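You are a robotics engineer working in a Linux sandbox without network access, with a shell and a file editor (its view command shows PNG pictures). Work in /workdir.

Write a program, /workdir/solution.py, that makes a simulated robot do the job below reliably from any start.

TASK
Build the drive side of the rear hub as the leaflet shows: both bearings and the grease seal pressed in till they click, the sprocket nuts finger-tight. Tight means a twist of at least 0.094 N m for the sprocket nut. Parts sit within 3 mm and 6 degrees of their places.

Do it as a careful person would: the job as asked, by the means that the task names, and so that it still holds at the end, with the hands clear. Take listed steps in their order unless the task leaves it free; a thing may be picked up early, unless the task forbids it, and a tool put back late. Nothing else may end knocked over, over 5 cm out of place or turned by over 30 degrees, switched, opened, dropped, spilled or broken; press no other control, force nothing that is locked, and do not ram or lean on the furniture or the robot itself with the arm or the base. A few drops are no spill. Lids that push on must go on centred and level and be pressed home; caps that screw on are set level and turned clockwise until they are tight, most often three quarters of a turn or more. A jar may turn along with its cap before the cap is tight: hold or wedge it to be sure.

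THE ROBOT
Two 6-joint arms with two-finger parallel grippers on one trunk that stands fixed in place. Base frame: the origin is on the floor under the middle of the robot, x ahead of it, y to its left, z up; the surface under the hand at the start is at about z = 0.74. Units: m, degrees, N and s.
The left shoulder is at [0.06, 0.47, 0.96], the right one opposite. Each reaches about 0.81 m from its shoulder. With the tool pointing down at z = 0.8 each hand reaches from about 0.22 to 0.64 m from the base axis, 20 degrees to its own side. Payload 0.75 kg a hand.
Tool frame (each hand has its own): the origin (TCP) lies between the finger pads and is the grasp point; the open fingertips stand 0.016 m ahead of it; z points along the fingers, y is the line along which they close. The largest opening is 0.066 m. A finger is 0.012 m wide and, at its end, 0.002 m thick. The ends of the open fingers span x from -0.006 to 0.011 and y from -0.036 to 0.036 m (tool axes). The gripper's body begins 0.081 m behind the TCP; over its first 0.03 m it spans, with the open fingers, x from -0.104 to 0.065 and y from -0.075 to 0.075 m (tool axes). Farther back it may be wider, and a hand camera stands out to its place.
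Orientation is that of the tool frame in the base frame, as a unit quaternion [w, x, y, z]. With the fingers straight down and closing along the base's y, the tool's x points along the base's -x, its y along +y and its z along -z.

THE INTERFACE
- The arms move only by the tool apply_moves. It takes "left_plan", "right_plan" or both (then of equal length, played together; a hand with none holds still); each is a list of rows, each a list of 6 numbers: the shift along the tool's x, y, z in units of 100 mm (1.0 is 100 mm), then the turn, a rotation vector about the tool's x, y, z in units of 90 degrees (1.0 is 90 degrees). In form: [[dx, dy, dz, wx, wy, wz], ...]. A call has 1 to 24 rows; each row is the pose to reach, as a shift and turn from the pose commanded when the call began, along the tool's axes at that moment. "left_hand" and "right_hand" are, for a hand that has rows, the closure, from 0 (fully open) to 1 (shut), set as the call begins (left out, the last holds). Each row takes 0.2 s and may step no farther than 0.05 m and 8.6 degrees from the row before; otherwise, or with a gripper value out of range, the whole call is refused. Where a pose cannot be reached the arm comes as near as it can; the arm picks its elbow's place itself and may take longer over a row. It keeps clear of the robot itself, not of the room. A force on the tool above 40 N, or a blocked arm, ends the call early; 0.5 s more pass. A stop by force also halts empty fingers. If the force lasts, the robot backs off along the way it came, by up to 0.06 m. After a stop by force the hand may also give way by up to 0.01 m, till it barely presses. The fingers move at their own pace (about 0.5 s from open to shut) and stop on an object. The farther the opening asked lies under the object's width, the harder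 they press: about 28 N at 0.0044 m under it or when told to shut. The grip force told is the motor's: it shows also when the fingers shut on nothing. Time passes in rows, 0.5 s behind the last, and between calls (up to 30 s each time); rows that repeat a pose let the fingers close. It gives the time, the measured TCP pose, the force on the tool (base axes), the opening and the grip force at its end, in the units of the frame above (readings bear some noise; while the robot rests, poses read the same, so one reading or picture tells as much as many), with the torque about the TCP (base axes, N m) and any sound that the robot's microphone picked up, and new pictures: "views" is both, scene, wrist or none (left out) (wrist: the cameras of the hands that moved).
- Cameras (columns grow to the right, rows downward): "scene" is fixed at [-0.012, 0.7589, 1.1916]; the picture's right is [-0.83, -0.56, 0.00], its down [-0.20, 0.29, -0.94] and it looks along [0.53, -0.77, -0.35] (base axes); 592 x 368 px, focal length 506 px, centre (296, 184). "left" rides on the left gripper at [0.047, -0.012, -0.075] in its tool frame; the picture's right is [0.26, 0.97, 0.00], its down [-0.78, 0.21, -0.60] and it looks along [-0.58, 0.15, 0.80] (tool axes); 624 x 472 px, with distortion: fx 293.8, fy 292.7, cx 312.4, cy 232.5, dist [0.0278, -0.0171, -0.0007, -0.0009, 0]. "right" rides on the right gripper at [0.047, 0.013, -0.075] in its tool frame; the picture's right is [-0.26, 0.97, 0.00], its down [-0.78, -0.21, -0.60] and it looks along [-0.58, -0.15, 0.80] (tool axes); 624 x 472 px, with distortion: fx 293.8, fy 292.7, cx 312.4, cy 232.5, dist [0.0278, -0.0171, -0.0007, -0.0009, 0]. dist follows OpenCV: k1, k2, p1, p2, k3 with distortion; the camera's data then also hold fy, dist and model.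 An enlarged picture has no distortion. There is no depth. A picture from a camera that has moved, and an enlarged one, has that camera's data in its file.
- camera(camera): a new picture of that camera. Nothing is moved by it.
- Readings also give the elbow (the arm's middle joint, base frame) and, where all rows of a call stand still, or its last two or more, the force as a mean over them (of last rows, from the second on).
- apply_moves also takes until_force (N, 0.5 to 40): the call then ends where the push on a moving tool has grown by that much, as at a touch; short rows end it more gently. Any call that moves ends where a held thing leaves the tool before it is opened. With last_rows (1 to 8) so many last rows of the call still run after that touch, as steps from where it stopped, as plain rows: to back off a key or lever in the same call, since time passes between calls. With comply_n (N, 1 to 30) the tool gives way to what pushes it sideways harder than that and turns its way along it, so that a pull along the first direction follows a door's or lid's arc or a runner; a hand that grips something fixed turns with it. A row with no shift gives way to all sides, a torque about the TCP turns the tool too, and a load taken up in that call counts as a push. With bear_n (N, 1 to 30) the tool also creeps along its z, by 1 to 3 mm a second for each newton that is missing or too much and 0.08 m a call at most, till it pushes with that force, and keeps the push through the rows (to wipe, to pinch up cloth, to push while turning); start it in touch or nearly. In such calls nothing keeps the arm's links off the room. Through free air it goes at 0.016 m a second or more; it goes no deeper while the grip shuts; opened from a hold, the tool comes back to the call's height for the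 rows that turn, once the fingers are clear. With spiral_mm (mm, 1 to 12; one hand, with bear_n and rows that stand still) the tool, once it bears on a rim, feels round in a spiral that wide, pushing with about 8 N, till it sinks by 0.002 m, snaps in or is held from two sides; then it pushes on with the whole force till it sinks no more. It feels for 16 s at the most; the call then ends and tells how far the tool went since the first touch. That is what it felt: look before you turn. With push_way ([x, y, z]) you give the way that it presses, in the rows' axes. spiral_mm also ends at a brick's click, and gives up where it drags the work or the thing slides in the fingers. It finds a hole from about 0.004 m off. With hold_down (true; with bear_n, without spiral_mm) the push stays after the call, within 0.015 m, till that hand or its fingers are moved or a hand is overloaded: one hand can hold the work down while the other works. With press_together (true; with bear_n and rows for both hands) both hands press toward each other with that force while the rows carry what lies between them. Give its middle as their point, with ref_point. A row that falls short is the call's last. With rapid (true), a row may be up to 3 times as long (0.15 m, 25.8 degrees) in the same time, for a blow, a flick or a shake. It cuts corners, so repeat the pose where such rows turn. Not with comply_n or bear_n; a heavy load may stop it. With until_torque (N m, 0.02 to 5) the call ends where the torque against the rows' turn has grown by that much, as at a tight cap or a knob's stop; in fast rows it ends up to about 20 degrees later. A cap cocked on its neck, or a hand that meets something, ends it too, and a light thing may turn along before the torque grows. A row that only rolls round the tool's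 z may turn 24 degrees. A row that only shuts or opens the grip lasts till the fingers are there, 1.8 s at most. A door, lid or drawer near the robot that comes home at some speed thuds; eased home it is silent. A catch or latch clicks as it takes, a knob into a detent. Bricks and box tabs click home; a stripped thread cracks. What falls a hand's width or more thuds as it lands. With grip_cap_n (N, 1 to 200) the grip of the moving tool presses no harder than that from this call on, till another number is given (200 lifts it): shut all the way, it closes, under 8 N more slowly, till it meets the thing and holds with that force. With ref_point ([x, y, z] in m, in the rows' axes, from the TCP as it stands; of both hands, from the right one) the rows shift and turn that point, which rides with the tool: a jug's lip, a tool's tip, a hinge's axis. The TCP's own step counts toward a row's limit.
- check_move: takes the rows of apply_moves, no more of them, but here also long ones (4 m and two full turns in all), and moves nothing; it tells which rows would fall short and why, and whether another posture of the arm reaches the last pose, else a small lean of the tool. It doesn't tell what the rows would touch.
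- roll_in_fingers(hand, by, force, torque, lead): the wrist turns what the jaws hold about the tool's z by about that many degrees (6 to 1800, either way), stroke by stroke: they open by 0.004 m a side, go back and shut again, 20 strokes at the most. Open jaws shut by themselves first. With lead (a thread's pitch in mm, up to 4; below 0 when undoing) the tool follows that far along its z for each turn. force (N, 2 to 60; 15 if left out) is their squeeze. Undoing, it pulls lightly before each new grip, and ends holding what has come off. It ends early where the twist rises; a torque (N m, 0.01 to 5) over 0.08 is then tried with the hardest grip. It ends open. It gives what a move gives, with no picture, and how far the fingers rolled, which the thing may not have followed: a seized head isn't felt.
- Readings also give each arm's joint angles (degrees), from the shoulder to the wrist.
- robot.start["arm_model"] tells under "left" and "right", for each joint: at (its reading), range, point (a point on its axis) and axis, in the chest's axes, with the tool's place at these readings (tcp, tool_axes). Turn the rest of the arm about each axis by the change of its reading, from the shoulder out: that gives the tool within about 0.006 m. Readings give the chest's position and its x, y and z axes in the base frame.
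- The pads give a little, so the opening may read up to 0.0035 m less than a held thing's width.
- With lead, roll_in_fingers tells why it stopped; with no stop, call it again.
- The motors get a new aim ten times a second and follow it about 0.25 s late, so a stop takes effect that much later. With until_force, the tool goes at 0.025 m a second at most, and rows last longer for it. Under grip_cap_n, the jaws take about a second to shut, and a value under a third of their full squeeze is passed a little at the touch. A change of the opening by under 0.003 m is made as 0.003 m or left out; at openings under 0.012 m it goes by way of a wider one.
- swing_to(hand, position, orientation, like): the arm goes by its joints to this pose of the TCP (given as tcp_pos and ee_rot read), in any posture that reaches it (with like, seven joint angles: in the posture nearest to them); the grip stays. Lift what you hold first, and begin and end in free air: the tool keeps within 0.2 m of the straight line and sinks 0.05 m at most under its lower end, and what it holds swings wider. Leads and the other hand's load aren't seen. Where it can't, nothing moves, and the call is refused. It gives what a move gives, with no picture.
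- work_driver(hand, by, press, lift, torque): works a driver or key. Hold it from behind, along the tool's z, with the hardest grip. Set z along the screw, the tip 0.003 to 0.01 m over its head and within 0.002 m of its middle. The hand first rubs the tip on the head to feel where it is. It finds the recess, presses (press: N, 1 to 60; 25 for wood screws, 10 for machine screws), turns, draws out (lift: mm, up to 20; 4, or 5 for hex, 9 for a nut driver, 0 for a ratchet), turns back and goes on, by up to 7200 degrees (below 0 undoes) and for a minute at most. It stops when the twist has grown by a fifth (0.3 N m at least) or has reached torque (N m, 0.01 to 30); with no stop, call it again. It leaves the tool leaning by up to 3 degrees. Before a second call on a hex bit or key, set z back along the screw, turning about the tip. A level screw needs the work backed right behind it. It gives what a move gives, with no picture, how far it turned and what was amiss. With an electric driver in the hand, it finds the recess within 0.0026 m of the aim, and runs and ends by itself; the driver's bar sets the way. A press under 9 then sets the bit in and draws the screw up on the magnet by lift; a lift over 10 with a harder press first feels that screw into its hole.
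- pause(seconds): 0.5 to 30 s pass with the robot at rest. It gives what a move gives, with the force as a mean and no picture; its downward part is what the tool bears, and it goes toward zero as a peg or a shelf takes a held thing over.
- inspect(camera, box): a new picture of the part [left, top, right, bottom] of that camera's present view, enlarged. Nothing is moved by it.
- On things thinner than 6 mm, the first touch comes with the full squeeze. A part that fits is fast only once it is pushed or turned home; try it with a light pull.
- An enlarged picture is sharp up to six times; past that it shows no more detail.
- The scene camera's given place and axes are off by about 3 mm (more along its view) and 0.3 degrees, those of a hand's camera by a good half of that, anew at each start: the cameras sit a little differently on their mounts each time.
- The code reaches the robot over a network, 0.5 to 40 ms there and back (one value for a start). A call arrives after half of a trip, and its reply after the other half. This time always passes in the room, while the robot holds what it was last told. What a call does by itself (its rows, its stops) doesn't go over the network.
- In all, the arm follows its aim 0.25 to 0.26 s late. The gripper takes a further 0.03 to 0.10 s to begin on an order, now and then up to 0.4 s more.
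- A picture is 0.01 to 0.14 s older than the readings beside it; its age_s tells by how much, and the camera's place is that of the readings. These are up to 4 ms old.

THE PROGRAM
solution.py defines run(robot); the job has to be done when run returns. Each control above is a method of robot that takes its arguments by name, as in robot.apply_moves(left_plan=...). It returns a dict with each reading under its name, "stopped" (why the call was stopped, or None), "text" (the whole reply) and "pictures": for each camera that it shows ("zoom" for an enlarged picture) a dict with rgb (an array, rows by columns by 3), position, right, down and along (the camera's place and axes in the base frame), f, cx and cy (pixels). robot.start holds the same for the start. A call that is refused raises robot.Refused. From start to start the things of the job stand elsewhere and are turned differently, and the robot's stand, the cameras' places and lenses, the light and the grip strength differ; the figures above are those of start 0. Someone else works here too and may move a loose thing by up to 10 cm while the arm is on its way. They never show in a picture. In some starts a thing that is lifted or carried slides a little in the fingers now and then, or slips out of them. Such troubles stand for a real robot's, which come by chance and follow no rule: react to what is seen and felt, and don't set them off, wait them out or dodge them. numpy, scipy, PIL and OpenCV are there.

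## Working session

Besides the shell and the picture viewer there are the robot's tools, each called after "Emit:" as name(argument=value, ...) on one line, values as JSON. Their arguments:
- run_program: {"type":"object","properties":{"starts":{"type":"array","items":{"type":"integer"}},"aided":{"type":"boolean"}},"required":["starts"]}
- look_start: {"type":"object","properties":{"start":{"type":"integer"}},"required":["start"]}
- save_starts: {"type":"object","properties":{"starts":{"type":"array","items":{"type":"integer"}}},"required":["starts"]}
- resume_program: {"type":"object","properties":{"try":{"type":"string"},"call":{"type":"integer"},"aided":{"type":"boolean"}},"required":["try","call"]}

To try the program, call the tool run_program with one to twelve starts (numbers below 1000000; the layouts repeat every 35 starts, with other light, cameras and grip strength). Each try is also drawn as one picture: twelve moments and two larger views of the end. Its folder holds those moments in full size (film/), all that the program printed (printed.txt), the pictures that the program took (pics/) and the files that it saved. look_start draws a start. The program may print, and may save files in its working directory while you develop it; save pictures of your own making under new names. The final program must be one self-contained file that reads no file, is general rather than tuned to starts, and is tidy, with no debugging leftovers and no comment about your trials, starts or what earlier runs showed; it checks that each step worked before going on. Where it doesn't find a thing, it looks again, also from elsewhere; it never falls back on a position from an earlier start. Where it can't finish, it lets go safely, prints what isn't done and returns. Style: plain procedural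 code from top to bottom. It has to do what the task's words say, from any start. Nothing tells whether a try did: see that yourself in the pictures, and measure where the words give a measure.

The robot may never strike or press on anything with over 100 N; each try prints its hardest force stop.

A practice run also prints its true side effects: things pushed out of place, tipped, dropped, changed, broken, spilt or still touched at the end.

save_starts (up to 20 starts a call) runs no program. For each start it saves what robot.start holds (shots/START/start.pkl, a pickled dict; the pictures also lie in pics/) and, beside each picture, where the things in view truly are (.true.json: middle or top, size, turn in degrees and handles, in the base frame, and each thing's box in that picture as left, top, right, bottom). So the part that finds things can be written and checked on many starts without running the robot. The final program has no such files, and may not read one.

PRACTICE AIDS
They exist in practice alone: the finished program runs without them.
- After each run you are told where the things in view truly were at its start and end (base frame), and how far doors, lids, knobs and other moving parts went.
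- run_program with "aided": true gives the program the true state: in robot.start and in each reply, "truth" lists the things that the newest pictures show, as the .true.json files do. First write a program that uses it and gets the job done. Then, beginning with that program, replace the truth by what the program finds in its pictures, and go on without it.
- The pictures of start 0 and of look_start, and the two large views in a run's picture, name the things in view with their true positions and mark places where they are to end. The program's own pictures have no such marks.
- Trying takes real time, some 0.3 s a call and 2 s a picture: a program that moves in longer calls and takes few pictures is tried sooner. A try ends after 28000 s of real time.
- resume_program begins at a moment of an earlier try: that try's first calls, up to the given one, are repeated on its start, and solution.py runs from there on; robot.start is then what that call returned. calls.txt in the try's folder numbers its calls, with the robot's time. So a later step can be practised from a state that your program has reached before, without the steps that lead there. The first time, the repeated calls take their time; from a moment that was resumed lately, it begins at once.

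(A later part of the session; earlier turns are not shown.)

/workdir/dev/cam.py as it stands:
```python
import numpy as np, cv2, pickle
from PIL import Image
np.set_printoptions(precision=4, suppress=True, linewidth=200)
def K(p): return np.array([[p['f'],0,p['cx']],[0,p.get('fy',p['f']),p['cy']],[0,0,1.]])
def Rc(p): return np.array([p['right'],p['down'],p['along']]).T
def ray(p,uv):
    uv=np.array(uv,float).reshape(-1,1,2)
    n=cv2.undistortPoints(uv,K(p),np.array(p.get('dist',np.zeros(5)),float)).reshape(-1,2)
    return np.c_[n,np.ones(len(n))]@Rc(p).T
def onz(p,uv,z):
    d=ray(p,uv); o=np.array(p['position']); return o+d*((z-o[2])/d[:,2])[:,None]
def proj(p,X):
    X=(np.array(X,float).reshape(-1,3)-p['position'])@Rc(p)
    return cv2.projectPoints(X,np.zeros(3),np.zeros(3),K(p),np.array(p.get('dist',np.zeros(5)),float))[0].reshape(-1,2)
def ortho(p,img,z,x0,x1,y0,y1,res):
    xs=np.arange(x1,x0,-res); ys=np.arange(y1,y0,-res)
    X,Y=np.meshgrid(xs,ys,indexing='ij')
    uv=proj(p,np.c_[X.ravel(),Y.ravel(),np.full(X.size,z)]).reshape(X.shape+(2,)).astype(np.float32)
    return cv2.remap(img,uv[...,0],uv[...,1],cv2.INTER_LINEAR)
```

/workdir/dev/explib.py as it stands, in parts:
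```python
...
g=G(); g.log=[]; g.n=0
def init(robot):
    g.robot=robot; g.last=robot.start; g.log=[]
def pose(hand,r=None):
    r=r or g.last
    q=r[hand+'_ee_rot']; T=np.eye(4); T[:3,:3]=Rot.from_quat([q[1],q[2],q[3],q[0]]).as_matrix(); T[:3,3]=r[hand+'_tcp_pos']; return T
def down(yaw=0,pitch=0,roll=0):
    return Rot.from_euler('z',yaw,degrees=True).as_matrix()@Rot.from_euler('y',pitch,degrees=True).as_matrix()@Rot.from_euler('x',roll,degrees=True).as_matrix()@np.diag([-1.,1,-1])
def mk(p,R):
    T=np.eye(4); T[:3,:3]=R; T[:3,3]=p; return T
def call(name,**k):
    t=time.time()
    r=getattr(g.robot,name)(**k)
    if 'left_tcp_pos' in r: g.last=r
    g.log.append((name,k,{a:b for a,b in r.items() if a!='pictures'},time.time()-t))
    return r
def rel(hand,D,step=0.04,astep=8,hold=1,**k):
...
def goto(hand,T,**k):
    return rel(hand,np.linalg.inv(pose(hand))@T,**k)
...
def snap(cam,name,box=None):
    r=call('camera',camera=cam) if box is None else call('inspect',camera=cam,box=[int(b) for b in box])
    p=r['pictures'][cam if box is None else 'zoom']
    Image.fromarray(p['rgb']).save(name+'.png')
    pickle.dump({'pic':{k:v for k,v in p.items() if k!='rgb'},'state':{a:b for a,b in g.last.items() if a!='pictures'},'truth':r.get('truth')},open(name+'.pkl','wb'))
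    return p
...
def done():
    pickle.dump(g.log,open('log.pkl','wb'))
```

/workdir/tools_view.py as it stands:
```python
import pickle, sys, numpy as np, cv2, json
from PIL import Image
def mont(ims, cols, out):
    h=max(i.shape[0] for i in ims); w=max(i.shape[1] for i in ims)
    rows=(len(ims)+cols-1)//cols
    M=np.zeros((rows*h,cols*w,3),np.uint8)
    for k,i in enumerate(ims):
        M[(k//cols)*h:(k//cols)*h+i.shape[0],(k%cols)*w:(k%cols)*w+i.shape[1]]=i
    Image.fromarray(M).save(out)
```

View /workdir/pics/m.png

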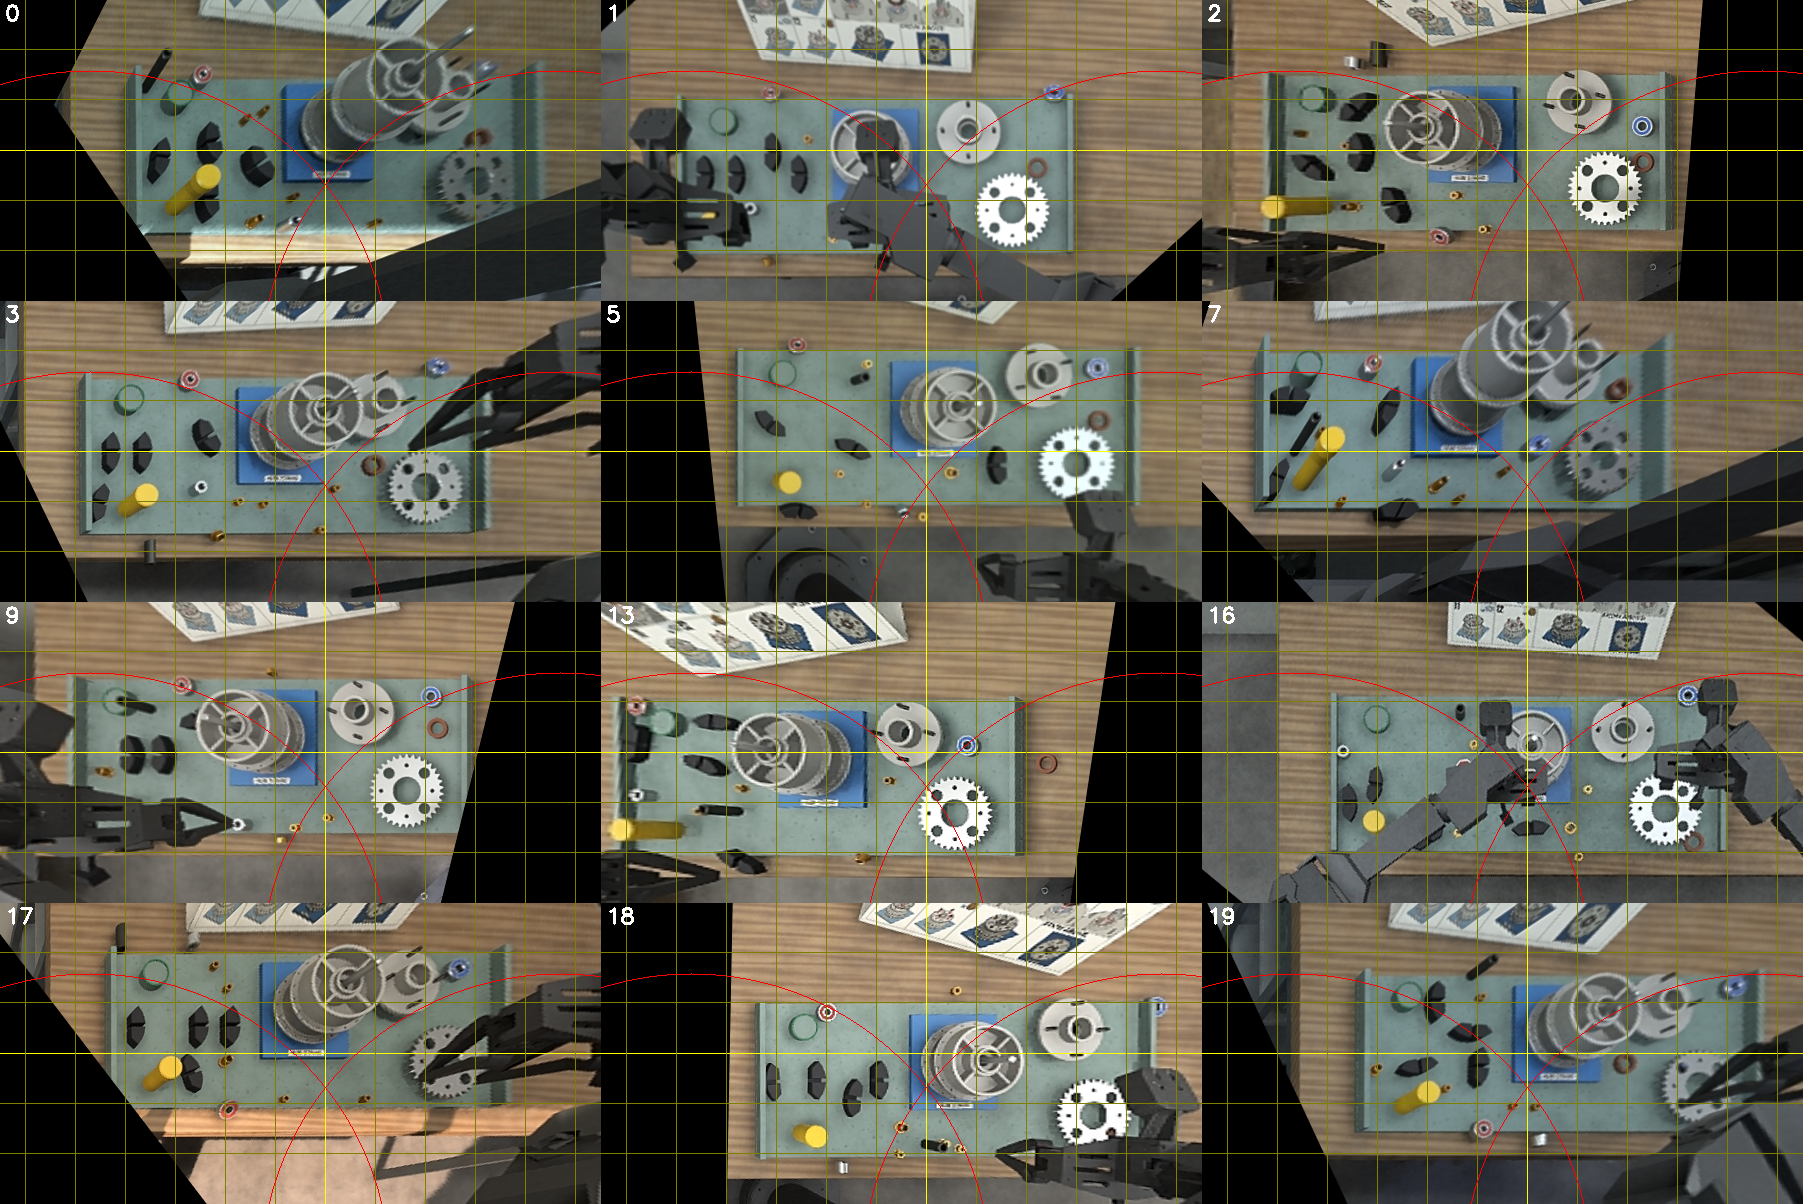

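```bash
cd /workdir; cat > solution.py <<'EOF'
import sys; sys.path.insert(0,'/workdir/dev')
from explib import *
from cam import *
def run(robot):
    init(robot)
    sc=robot.start['pictures']['scene']
    goto('left',mk([0.2,0.35,1.15],down(0)))
    goto('right',mk([0.2,-0.35,1.15],down(0)))
    snap('scene','full')
    T=robot.start['truth']
    ring=[t for t in T if t['name']=='sealing ring'][0]['centre']
    T=T+[dict(name='hub',centre=[ring[0]-0.06,ring[1]-0.3,0.82]),dict(name='hublow',centre=[ring[0]-0.06,ring[1]-0.3,0.77]),dict(name='driver',centre=[ring[0]-0.22,ring[1]+0.0,0.78])]
    seen={}
    for t in T:
        n=t['name'].replace(' ','_'); seen[n]=seen.get(n,0)+1
        if seen[n]>2: continue
        u,v=proj(sc,t['centre'])[0]
        w=49
        u=np.clip(u,w,592-w); v=np.clip(v,31,368-31)
        snap('scene',f'{n}{seen[n]}',[u-w,v-30,u+w,v+31])
    done()
EOF
```

```text
(no output)
```

Emit:
run_program(starts=[0,2,5,7], aided=true)

```text
start 0: the program ran to its end; ended at 6 s after 19 calls; force stops 0; side effects: none; picture: runs/005_start0/film.png
truly, at the start (base frame, m): distance tube middle [0.63, 0.356, 0.772], turned -63.0 degrees; sealing ring middle [0.6, 0.3, 0.765], turned -90.0 degrees; cush rubber middle [0.46, 0.147, 0.759], turned 121.0 degrees; cush rubber middle [0.473, 0.337, 0.759], turned -98.0 degrees; cush rubber middle [0.503, 0.24, 0.759], turned 101.0 degrees; cush rubber middle [0.393, 0.245, 0.759], turned 92.0 degrees; flanged sleeve middle [0.356, 0.146, 0.756], turned -144.0 degrees; sprocket carrier middle [0.575, -0.185, 0.769], turned -90.0 degrees; axle collar middle [0.346, 0.085, 0.759], turned 138.0 degrees; rear sprocket middle [0.423, -0.27, 0.762], turned -90.0 degrees; hub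 bearing middle [0.643, 0.251, 0.755], turned 49.0 degrees; carrier bearing middle [0.657, -0.305, 0.753], turned -119.0 degrees; grease seal middle [0.517, -0.301, 0.753], turned 2.0 degrees; sprocket nut middle [0.404, 0.067, 0.754], turned -90.0 degrees; sprocket nut middle [0.351, -0.093, 0.754], turned -132.0 degrees; sprocket nut middle [0.561, 0.16, 0.754], turned -86.0 degrees
truly, at the end (base frame, m): distance tube middle [0.63, 0.356, 0.772], turned -63.0 degrees; sealing ring middle [0.6, 0.3, 0.765], turned -90.0 degrees; cush rubber middle [0.46, 0.147, 0.759], turned 121.0 degrees; cush rubber middle [0.473, 0.337, 0.759], turned -98.0 degrees; cush rubber middle [0.503, 0.24, 0.759], turned 101.0 degrees; cush rubber middle [0.393, 0.245, 0.759], turned 92.0 degrees; flanged sleeve middle [0.356, 0.146, 0.756], turned -144.0 degrees; sprocket carrier middle [0.575, -0.185, 0.769], turned -90.0 degrees; axle collar middle [0.346, 0.085, 0.759], turned 138.0 degrees; rear sprocket middle [0.423, -0.27, 0.762], turned -90.0 degrees; hub bearing middle [0.643, 0.251, 0.755], turned 49.0 degrees; carrier bearing middle [0.657, -0.305, 0.753], turned -119.0 degrees; grease seal middle [0.517, -0.301, 0.753], turned 2.0 degrees; sprocket nut middle [0.404, 0.067, 0.754], turned -90.0 degrees; sprocket nut middle [0.351, -0.093, 0.754], turned -132.0 degrees; sprocket nut middle [0.561, 0.16, 0.754], turned -86.0 degrees

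start 2: the program ran to its end; ended at 7 s after 19 calls; force stops 0; side effects: none; picture: runs/005_start2/film.png
truly, at the start (base frame, m): distance tube middle [0.691, 0.291, 0.75], turned -88.0 degrees; sealing ring middle [0.6, 0.4, 0.765], turned -90.0 degrees; cush rubber middle [0.584, 0.318, 0.759], turned 45.0 degrees; cush rubber middle [0.495, 0.312, 0.759], turned -90.0 degrees; cush rubber middle [0.464, 0.408, 0.759], turned 140.0 degrees; cush rubber middle [0.391, 0.247, 0.759], turned 111.0 degrees; flanged sleeve middle [0.388, 0.34, 0.756], turned -111.0 degrees; sprocket carrier middle [0.59, -0.124, 0.769], turned -79.0 degrees; axle collar middle [0.672, 0.335, 0.752], turned 91.0 degrees; rear sprocket middle [0.423, -0.17, 0.762], turned -90.0 degrees; hub bearing middle [0.329, 0.164, 0.751], turned 109.0 degrees; carrier bearing middle [0.545, -0.24, 0.755], turned 54.0 degrees; grease seal middle [0.475, -0.237, 0.753], turned -82.0 degrees; sprocket nut middle [0.533, 0.44, 0.754], turned -140.0 degrees; sprocket nut middle [0.508, 0.346, 0.754], turned -84.0 degrees; sprocket nut middle [0.41, 0.132, 0.754], turned -91.0 degrees
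truly, at the end (base frame, m): distance tube middle [0.691, 0.291, 0.75], turned -88.0 degrees; sealing ring middle [0.6, 0.4, 0.765], turned -90.0 degrees; cush rubber middle [0.584, 0.318, 0.759], turned 45.0 degrees; cush rubber middle [0.495, 0.312, 0.759], turned -90.0 degrees; cush rubber middle [0.464, 0.408, 0.759], turned 140.0 degrees; cush rubber middle [0.391, 0.247, 0.759], turned 111.0 degrees; flanged sleeve middle [0.388, 0.34, 0.756], turned -111.0 degrees; sprocket carrier middle [0.59, -0.124, 0.769], turned -79.0 degrees; axle collar middle [0.672, 0.335, 0.752], turned 91.0 degrees; rear sprocket middle [0.423, -0.17, 0.762], turned -90.0 degrees; hub bearing middle [0.329, 0.164, 0.751], turned 109.0 degrees; carrier bearing middle [0.545, -0.24, 0.755], turned 54.0 degrees; grease seal middle [0.475, -0.237, 0.753], turned -82.0 degrees; sprocket nut middle [0.533, 0.44, 0.754], turned -140.0 degrees; sprocket nut middle [0.508, 0.346, 0.754], turned -84.0 degrees; sprocket nut middle [0.41, 0.132, 0.754], turned -91.0 degrees

start 5: the program ran to its end; ended at 7 s after 19 calls; force stops 0; side effects: none; picture: runs/005_start5/film.png
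truly, at the start (base frame, m): distance tube middle [0.638, 0.154, 0.772], turned -176.0 degrees; sealing ring middle [0.65, 0.3, 0.765], turned -90.0 degrees; cush rubber middle [0.504, 0.162, 0.759], turned -27.0 degrees; cush rubber middle [0.47, -0.119, 0.759], turned 91.0 degrees; cush rubber middle [0.551, 0.325, 0.759], turned 139.0 degrees; cush rubber middle [0.381, 0.268, 0.756], turned -7.0 degrees; flanged sleeve middle [0.455, -0.034, 0.756], turned -157.0 degrees; sprocket carrier middle [0.644, -0.193, 0.769], turned 29.0 degrees; axle collar middle [0.379, 0.063, 0.754], turned -83.0 degrees; rear sprocket middle [0.473, -0.27, 0.762], turned -90.0 degrees; hub bearing middle [0.706, 0.27, 0.753], turned 62.0 degrees; carrier bearing middle [0.66, -0.315, 0.755], turned -90.0 degrees; grease seal middle [0.557, -0.325, 0.753], turned 154.0 degrees; sprocket nut middle [0.67, 0.131, 0.754], turned -163.0 degrees; sprocket nut middle [0.453, 0.186, 0.754], turned -25.0 degrees; sprocket nut middle [0.393, 0.133, 0.754], turned 10.0 degrees
truly, at the end (base frame, m): distance tube middle [0.638, 0.154, 0.772], turned -176.0 degrees; sealing ring middle [0.65, 0.3, 0.765], turned -90.0 degrees; cush rubber middle [0.504, 0.162, 0.759], turned -27.0 degrees; cush rubber middle [0.47, -0.119, 0.759], turned 91.0 degrees; cush rubber middle [0.551, 0.325, 0.759], turned 139.0 degrees; cush rubber middle [0.381, 0.268, 0.756], turned -7.0 degrees; flanged sleeve middle [0.455, -0.034, 0.756], turned -157.0 degrees; sprocket carrier middle [0.644, -0.193, 0.769], turned 29.0 degrees; axle collar middle [0.379, 0.063, 0.754], turned -83.0 degrees; rear sprocket middle [0.473, -0.27, 0.762], turned -90.0 degrees; hub bearing middle [0.706, 0.27, 0.753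], turned 62.0 degrees; carrier bearing middle [0.66, -0.315, 0.755], turned -90.0 degrees; grease seal middle [0.557, -0.325, 0.753], turned 154.0 degrees; sprocket nut middle [0.67, 0.131, 0.754], turned -163.0 degrees; sprocket nut middle [0.453, 0.186, 0.754], turned -25.0 degrees; sprocket nut middle [0.393, 0.133, 0.754], turned 10.0 degrees

start 7: the program ran to its end; ended at 6 s after 19 calls; force stops 0; side effects: none; picture: runs/005_start7/film.png
truly, at the start (base frame, m): distance tube middle [0.5, 0.465, 0.772], turned -2.0 degrees; sealing ring middle [0.65, 0.45, 0.765], turned -90.0 degrees; cush rubber middle [0.565, 0.293, 0.759], turned -106.0 degrees; cush rubber middle [0.379, 0.268, 0.755], turned -3.0 degrees; cush rubber middle [0.587, 0.487, 0.759], turned -5.0 degrees; cush rubber middle [0.429, 0.511, 0.759], turned 68.0 degrees; flanged sleeve middle [0.428, 0.185, 0.756], turned 43.0 degrees; sprocket carrier middle [0.625, -0.035, 0.769], turned -90.0 degrees; axle collar middle [0.452, 0.278, 0.759], turned 133.0 degrees; rear sprocket middle [0.473, -0.12, 0.762], turned -90.0 degrees; hub bearing middle [0.659, 0.32, 0.755], turned -179.0 degrees; carrier bearing middle [0.5, -0.004, 0.755], turned 46.0 degrees; grease seal middle [0.618, -0.174, 0.753], turned -74.0 degrees; sprocket nut middle [0.456, 0.053, 0.754], turned -148.0 degrees; sprocket nut middle [0.396, 0.375, 0.754], turned 81.0 degrees; sprocket nut middle [0.532, 0.417, 0.754], turned 24.0 degrees
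truly, at the end (base frame, m): distance tube middle [0.5, 0.465, 0.772], turned -2.0 degrees; sealing ring middle [0.65, 0.45, 0.765], turned -90.0 degrees; cush rubber middle [0.565, 0.293, 0.759], turned -106.0 degrees; cush rubber middle [0.379, 0.268, 0.755], turned -3.0 degrees; cush rubber middle [0.587, 0.487, 0.759], turned -5.0 degrees; cush rubber middle [0.429, 0.511, 0.759], turned 68.0 degrees; flanged sleeve middle [0.428, 0.185, 0.756], turned 43.0 degrees; sprocket carrier middle [0.625, -0.035, 0.769], turned -90.0 degrees; axle collar middle [0.452, 0.278, 0.759], turned 133.0 degrees; rear sprocket middle [0.473, -0.12, 0.762], turned -90.0 degrees; hub bearing middle [0.659, 0.32, 0.755], turned -179.0 degrees; carrier bearing middle [0.5, -0.004, 0.755], turned 46.0 degrees; grease seal middle [0.618, -0.174, 0.753], turned -74.0 degrees; sprocket nut middle [0.456, 0.053, 0.754], turned -148.0 degrees; sprocket nut middle [0.396, 0.375, 0.754], turned 81.0 degrees; sprocket nut middle [0.532, 0.417, 0.754], turned 24.0 degrees
```

```bash
cd /workdir; python3 - <<'EOF'
from tools_view import *
L=lambda s,n: np.array(Image.open(f'runs/005_start{s}/{n}.png'))
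mont([L(0,'hub1'),L(0,'hublow1'),L(7,'sprocket_carrier1'),L(7,'rear_sprocket1'),L(0,'sealing_ring1'),L(0,'cush_rubber1'),L(0,'driver1'),L(7,'flanged_sleeve1'),L(7,'carrier_bearing1')],3,'pics/m.png')
mont([L(5,'hub1'),L(2,'hub1'),L(5,'sprocket_carrier1'),L(2,'rear_sprocket1'),L(5,'sealing_ring1'),L(5,'cush_rubber1'),L(2,'distance_tube1'),L(2,'grease_seal1'),L(5,'axle_collar1')],3,'pics/m2.png')
EOF
```

```text
(no output)
```

View /workdir/pics/m.png

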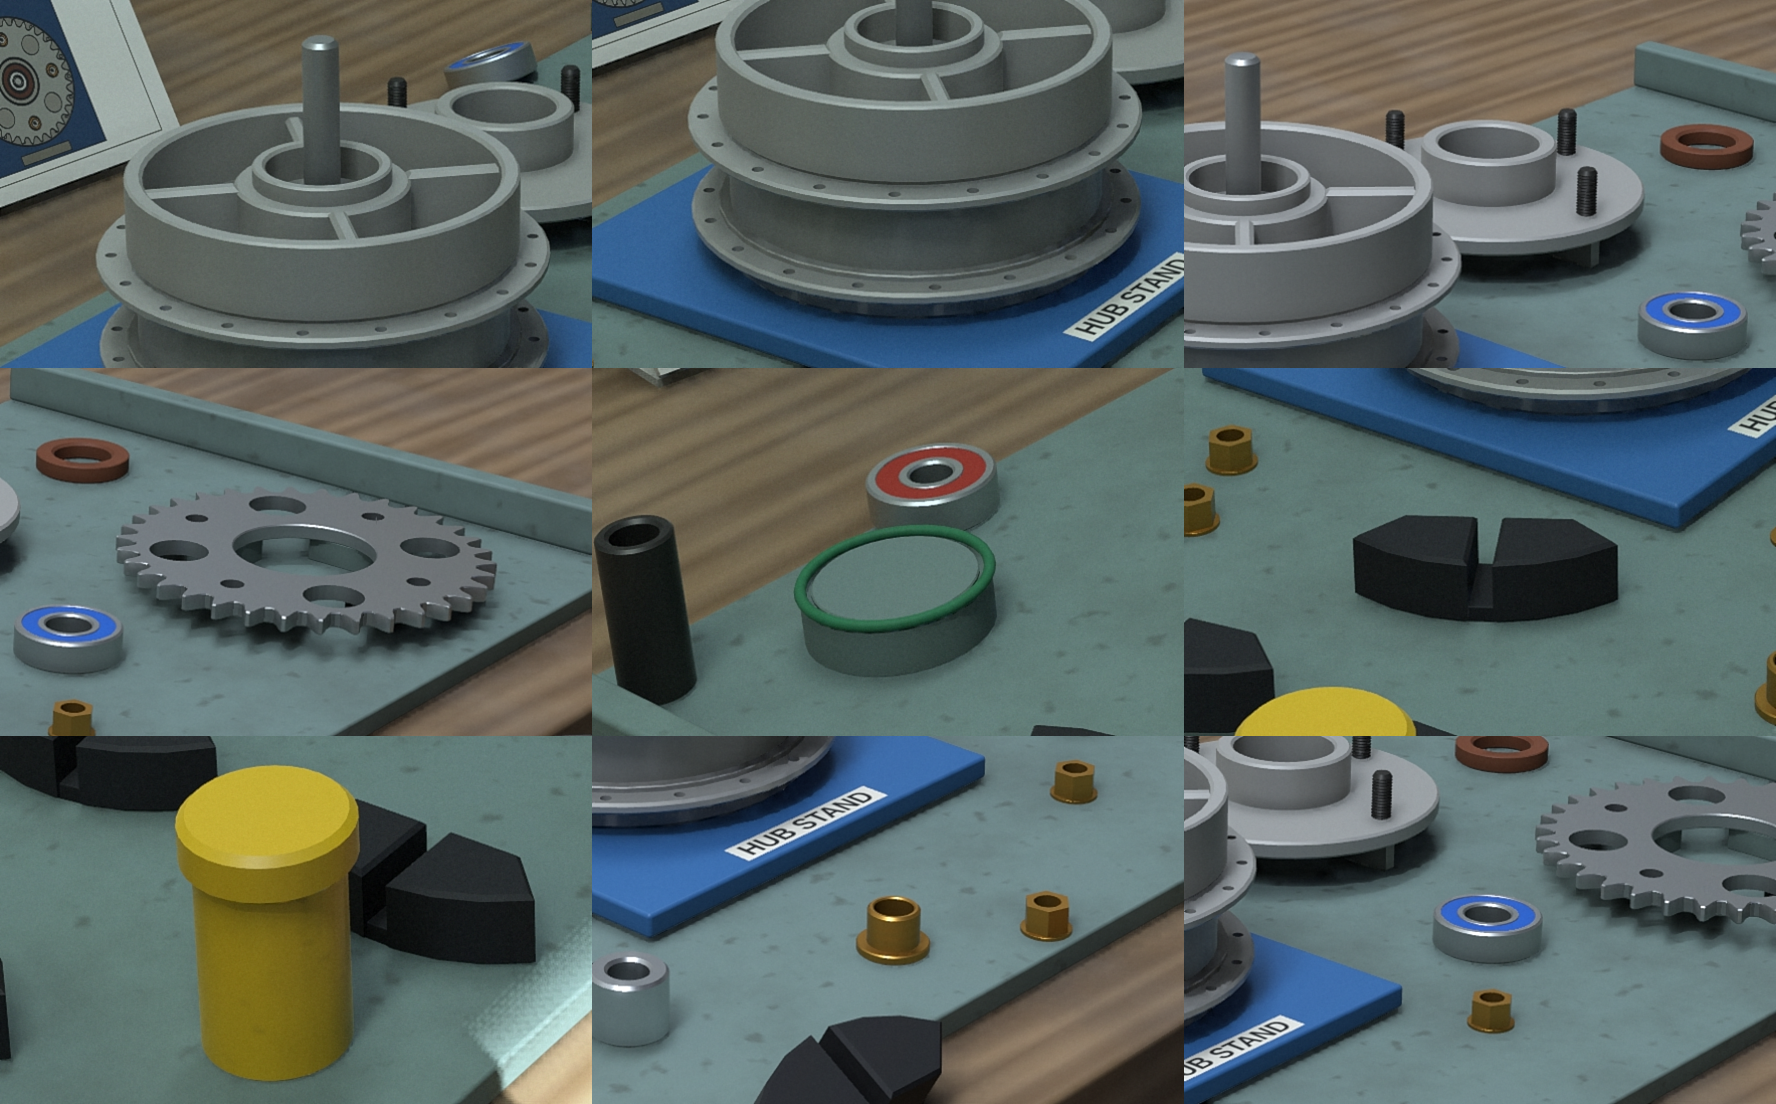

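View /workdir/pics/m2.png

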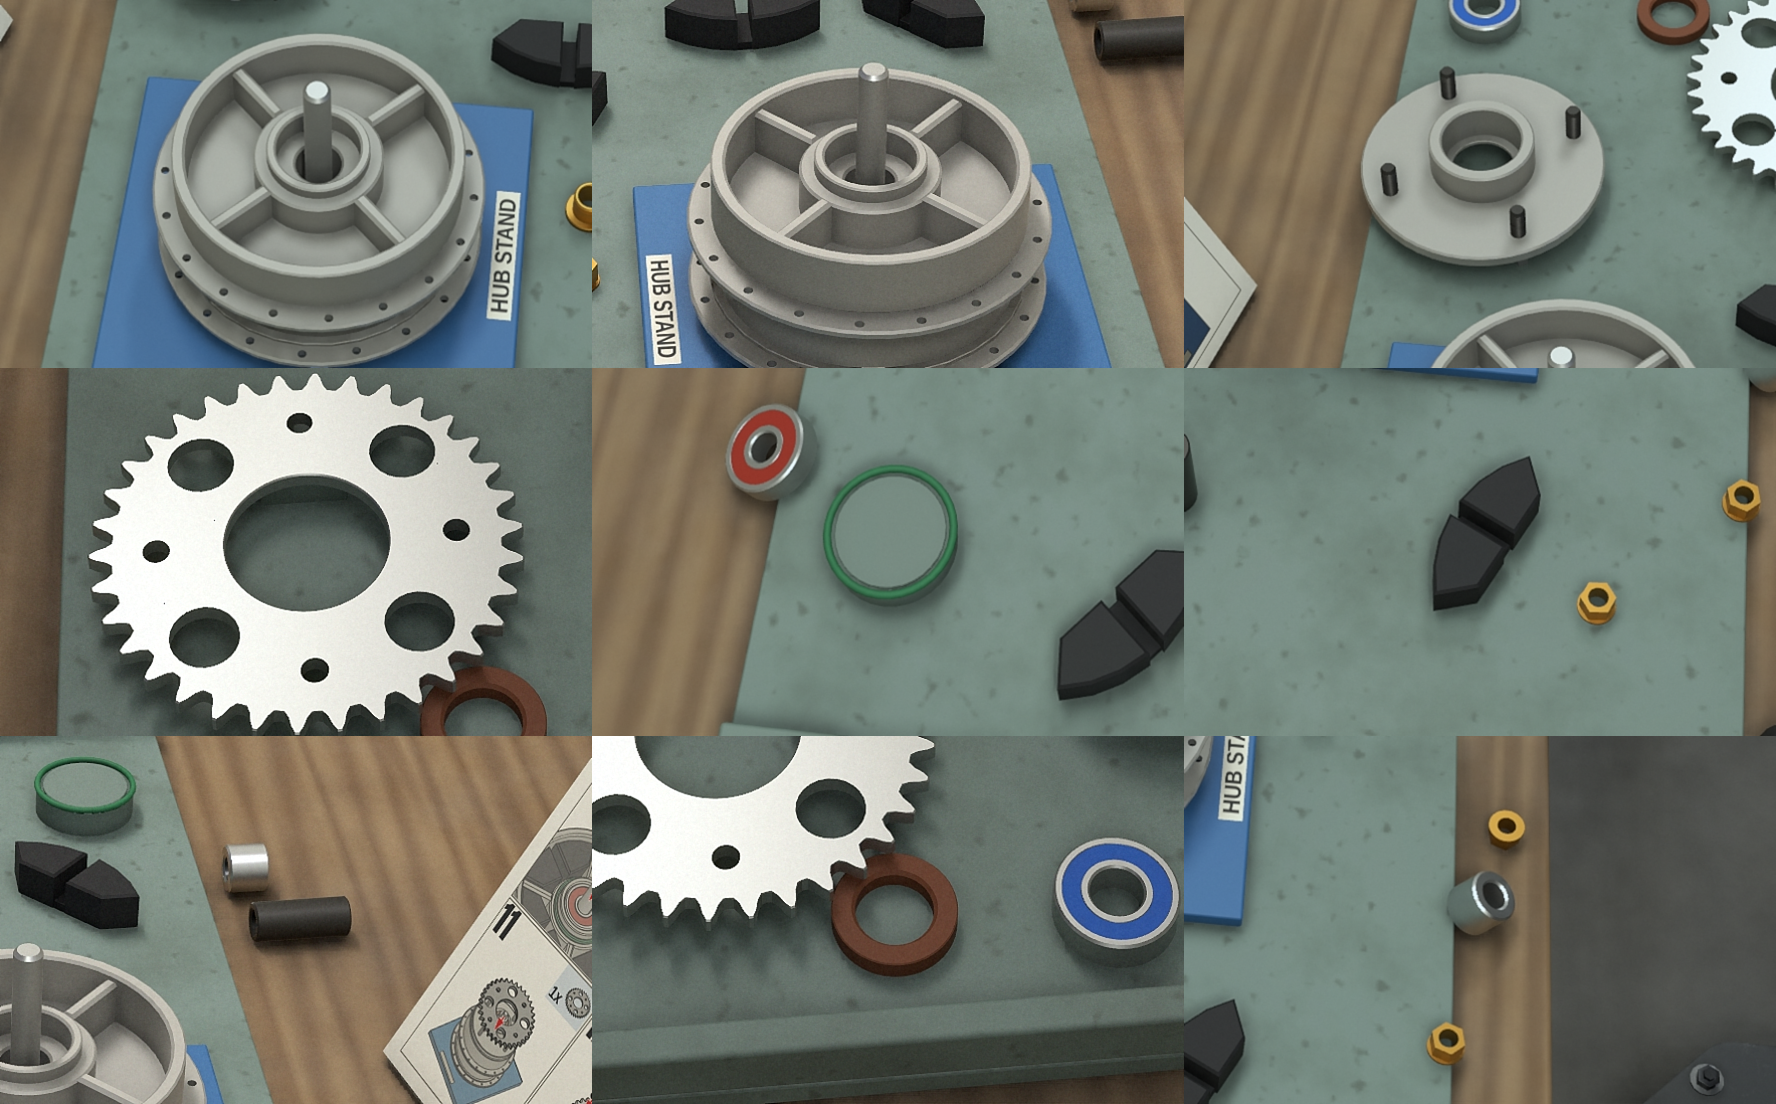

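```bash
cd /workdir
cat > dev/kin.py <<'EOF'
import numpy as np
from scipy.spatial.transform import Rotation as Rot
J=[0,1,3,4,5,6]
class Arm:
    def __init__(s,m,chest=np.array([0,0,0.96])):
        s.at=np.array(m['at'])[J]; s.pt=np.array(m['point'])[J]+chest; s.ax=np.array(m['axis'])[J]; s.ax/=np.linalg.norm(s.ax,axis=1)[:,None]
        s.T0=np.eye(4); s.T0[:3,:3]=Rot.from_matrix(np.array(m['tool_axes']).T).as_matrix(); s.T0[:3,3]=np.array(m['tcp'])+chest
    def fk(s,q,jac=False):
        T=np.eye(4); P=[];A=[]
        for i in range(6):
            P.append(T[:3,:3]@s.pt[i]+T[:3,3]); A.append(T[:3,:3]@s.ax[i])
            E=np.eye(4); E[:3,:3]=Rot.from_rotvec(s.ax[i]*np.radians(q[i]-s.at[i])).as_matrix(); E[:3,3]=s.pt[i]-E[:3,:3]@s.pt[i]
            T=T@E
        T=T@s.T0
        if jac:
            A=np.array(A);P=np.array(P)
            return T,np.c_[np.cross(A,T[:3,3]-P),A].T,P,A
        return T
    def ik(s,T,q):
        q=np.array(q,float)
        for _ in range(50):
            F,Jm,_,_=s.fk(q,True)
            e=np.r_[T[:3,3]-F[:3,3],Rot.from_matrix(T[:3,:3]@F[:3,:3].T).as_rotvec()]
            if np.abs(e).max()<1e-7: break
            d=np.linalg.solve(Jm.T@Jm+1e-7*np.eye(6),Jm.T@e); d*=min(1,0.3/np.abs(d).max()); q+=np.degrees(d)
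        return q
EOF
cat > solution.py <<'EOF'
import sys; sys.path.insert(0,'/workdir/dev')
from explib import *
from kin import *
def quat(R):
    q=Rot.from_matrix(R).as_quat(); return [float(q[3]),*map(float,q[:3])]
def run(robot):
    init(robot)
    A=Arm(robot.start['arm_model']['left'])
    C=mk([0.42,0.15,0.92],down(-40,-20))
    r=call('swing_to',hand='left',position=list(C[:3,3]),orientation=quat(C[:3,:3]))
    print(r['text'][:50], [k for k in r if k not in robot.start])
    def rep(tag):
        q=np.array(g.last['left_joint angles'])[J]; T=pose('left'); qc=A.ik(C,q); qr=A.ik(T,q)
        print(tag,'t',g.last['time_s'],'dp',np.round((T[:3,3]-C[:3,3])*1000,1),'dq',np.round(qr-qc,2),'fk',np.round((A.fk(q)[:3,3]-T[:3,3])*1000,1),'F',g.last['left_wrist_force'])
    rep('swing')
    call('pause',seconds=2); rep('pause')
    for ax,name in [(np.array([0.766,-0.643,0]),'rad'),(np.array([0.643,0.766,0]),'tan'),(np.array([0,0,1.]),'z')]:
        for d in [20,-2,-2,-2,-2,-2,-2,-2,-2,-24,2,2,2,2,2,2,2,6]:
            N=C.copy(); N[:3,3]+=ax*d/1000
            rel('left',np.linalg.inv(C)@N,hold=0); C=N; rep(f'{name}{d:+d}')
    print(np.mean([l[3] for l in g.log]))
    done()
EOF
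```

```text
(no output)
```

Emit:
run_program(starts=[0])

```text
start 0: the program ran to its end; ended at 43 s after 56 calls; force stops 0; side effects: none; picture: runs/006_start0/film.png
truly, at the start (base frame, m): distance tube middle [0.63, 0.356, 0.772], turned -63.0 degrees; sealing ring middle [0.6, 0.3, 0.765], turned -90.0 degrees; cush rubber middle [0.46, 0.147, 0.759], turned 121.0 degrees; cush rubber middle [0.473, 0.337, 0.759], turned -98.0 degrees; cush rubber middle [0.503, 0.24, 0.759], turned 101.0 degrees; cush rubber middle [0.393, 0.245, 0.759], turned 92.0 degrees; flanged sleeve middle [0.356, 0.146, 0.756], turned -144.0 degrees; sprocket carrier middle [0.575, -0.185, 0.769], turned -90.0 degrees; axle collar middle [0.346, 0.085, 0.759], turned 138.0 degrees; rear sprocket middle [0.423, -0.27, 0.762], turned -90.0 degrees; hub bearing middle [0.643, 0.251, 0.755], turned 49.0 degrees; carrier bearing middle [0.657, -0.305, 0.753], turned -119.0 degrees; grease seal middle [0.517, -0.301, 0.753], turned 2.0 degrees; sprocket nut middle [0.404, 0.067, 0.754], turned -90.0 degrees; sprocket nut middle [0.351, -0.093, 0.754], turned -132.0 degrees; sprocket nut middle [0.561, 0.16, 0.754], turned -86.0 degrees
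truly, at the end (base frame, m): distance tube middle [0.63, 0.356, 0.772], turned -63.0 degrees; sealing ring middle [0.6, 0.3, 0.765], turned -90.0 degrees; cush rubber middle [0.46, 0.147, 0.759], turned 121.0 degrees; cush rubber middle [0.473, 0.337, 0.759], turned -98.0 degrees; cush rubber middle [0.503, 0.24, 0.759], turned 101.0 degrees; cush rubber middle [0.393, 0.245, 0.759], turned 92.0 degrees; flanged sleeve middle [0.356, 0.146, 0.756], turned -144.0 degrees; sprocket carrier middle [0.575, -0.185, 0.769], turned -90.0 degrees; axle collar middle [0.346, 0.085, 0.759], turned 138.0 degrees; rear sprocket middle [0.423, -0.27, 0.762], turned -90.0 degrees; hub bearing middle [0.643, 0.251, 0.755], turned 49.0 degrees; carrier bearing middle [0.657, -0.305, 0.753], turned -119.0 degrees; grease seal middle [0.517, -0.301, 0.753], turned 2.0 degrees; sprocket nut middle [0.404, 0.067, 0.754], turned -90.0 degrees; sprocket nut middle [0.351, -0.093, 0.754], turned -132.0 degrees; sprocket nut middle [0.561, 0.16, 0.754], turned -86.0 degrees
+2 t 27.7 dp [-3.5  2.1 -7.4] dq [ 0.16  0.42  0.66 -0.19  0.01  0.21] fk [ 0.1 -0.2 -0.1] F [-1.3, 1.5, 0.7]
tan+2 t 28.4 dp [-3.9  1.  -7.4] dq [ 0.3   0.49  0.55 -0.26  0.05  0.39] fk [ 0.2  0.4 -0.1] F [-2.1, 1.2, 1.0]
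tan+2 t 29.1 dp [-3.4  1.5 -7.5] dq [ 0.22  0.5   0.56 -0.22  0.03  0.29] fk [-0.2 -0.1 -0. ] F [-2.6, 1.6, 1.4]
tan+6 t 29.9 dp [-3.5  1.  -7.5] dq [ 0.3   0.49  0.6  -0.37 -0.11  0.57] fk [-0.2 -0.  -0.1] F [-0.7, -0.3, -0.3]
z+20 t 30.6 dp [ -5.4   2.7 -20.9] dq [ 0.25  1.68  1.24 -0.18 -0.5   0.23] fk [-0.1  0.1  0.2] F [-0.1, -0.9, -7.0]
z-2 t 31.3 dp [ -5.2   2.7 -18.1] dq [ 0.23  1.51  0.92 -0.16 -0.    0.2 ] fk [0.2 0.5 0.2] F [0.7, -0.3, -3.7]
z-2 t 32.0 dp [ -4.7   2.3 -15.6] dq [ 0.26  1.34  0.7  -0.29  0.18  0.3 ] fk [0.3 0.3 0.4] F [0.4, -1.6, -1.7]
z-2 t 32.7 dp [ -3.8   1.9 -13.1] dq [ 0.24  1.15  0.55 -0.33  0.15  0.4 ] fk [0.1 0.  0.2] F [3.7, -2.5, -1.0]
z-2 t 33.4 dp [ -2.8   0.9 -10.6] dq [ 0.21  1.01  0.34 -0.2   0.09  0.26] fk [0.1 0.1 0.2] F [2.6, -3.3, 0.2]
z-2 t 34.1 dp [-1.9 -0.1 -8.2] dq [ 0.19  0.87  0.14 -0.08  0.02  0.17] fk [ 0.   0.4 -0.3] F [4.3, -4.1, 2.1]
z-2 t 34.9 dp [-2.2  0.5 -7.4] dq [ 0.15  0.71  0.22 -0.07  0.11  0.13] fk [-0.2  0.2 -0.5] F [3.9, -4.3, 2.1]
z-2 t 35.6 dp [-1.8  0.2 -5.6] dq [ 0.15  0.49  0.28 -0.09 -0.1   0.11] fk [-0.2  0.2 -0.6] F [1.7, -1.6, 2.4]
z-2 t 36.3 dp [-2.5  0.4 -4.8] dq [ 0.2   0.32  0.37 -0.11 -0.02  0.16] fk [ 0.4  0.  -0.2] F [2.8, -2.3, 3.0]
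z-24 t 37.0 dp [-2.1  0.3 -2.6] dq [ 0.19  0.18  0.14 -0.17  0.24  0.19] fk [-0.1 -0.1  0.2] F [0.9, -1.0, 4.4]
z+2 t 37.7 dp [-2.1  0.3 -5. ] dq [ 0.19  0.39  0.33 -0.18 -0.16  0.21] fk [-0.  -0.1  0.2] F [0.0, -0.4, 1.6]
z+2 t 38.4 dp [-2.8  1.2 -7.4] dq [ 0.17  0.52  0.58 -0.21 -0.29  0.2 ] fk [-0.3 -0.1  0.2] F [-0.3, 0.2, 0.4]
z+2 t 39.1 dp [-3.6  1.8 -9.5] dq [ 0.18  0.7   0.66 -0.18 -0.17  0.23] fk [-0.2 -0.1 -0.1] F [-3.0, 2.9, -0.5]
z+2 t 39.8 dp [ -4.5   2.6 -12.1] dq [ 0.17  0.89  0.85 -0.14 -0.19  0.2 ] fk [-0.  -0.2  0.2] F [-1.6, 2.1, -2.8]
z+2 t 40.5 dp [ -5.1   3.2 -14.2] dq [ 0.15  0.98  1.13 -0.08 -0.44  0.19] fk [-0.2 -0.1 -0.1] F [-2.6, 2.6, -3.7]
z+2 t 41.2 dp [ -5.1   3.2 -15.6] dq [ 0.16  1.2   1.02 -0.11 -0.3   0.21] fk [-0.3  0.   0.1] F [-2.0, 2.2, -3.8]
z+2 t 42.0 dp [ -5.3   3.4 -17.1] dq [ 0.16  1.39  0.98 -0.12 -0.2   0.11] fk [ 0.  -0.3  0.4] F [-1.8, 0.5, -4.9]
z+6 t 42.7 dp [ -5.8   3.8 -19.9] dq [ 0.18  1.6   1.2  -0.18 -0.37  0.28] fk [-0.  -0.1  0.1] F [1.0, -0.7, -5.3]
0.42336112686565947
```

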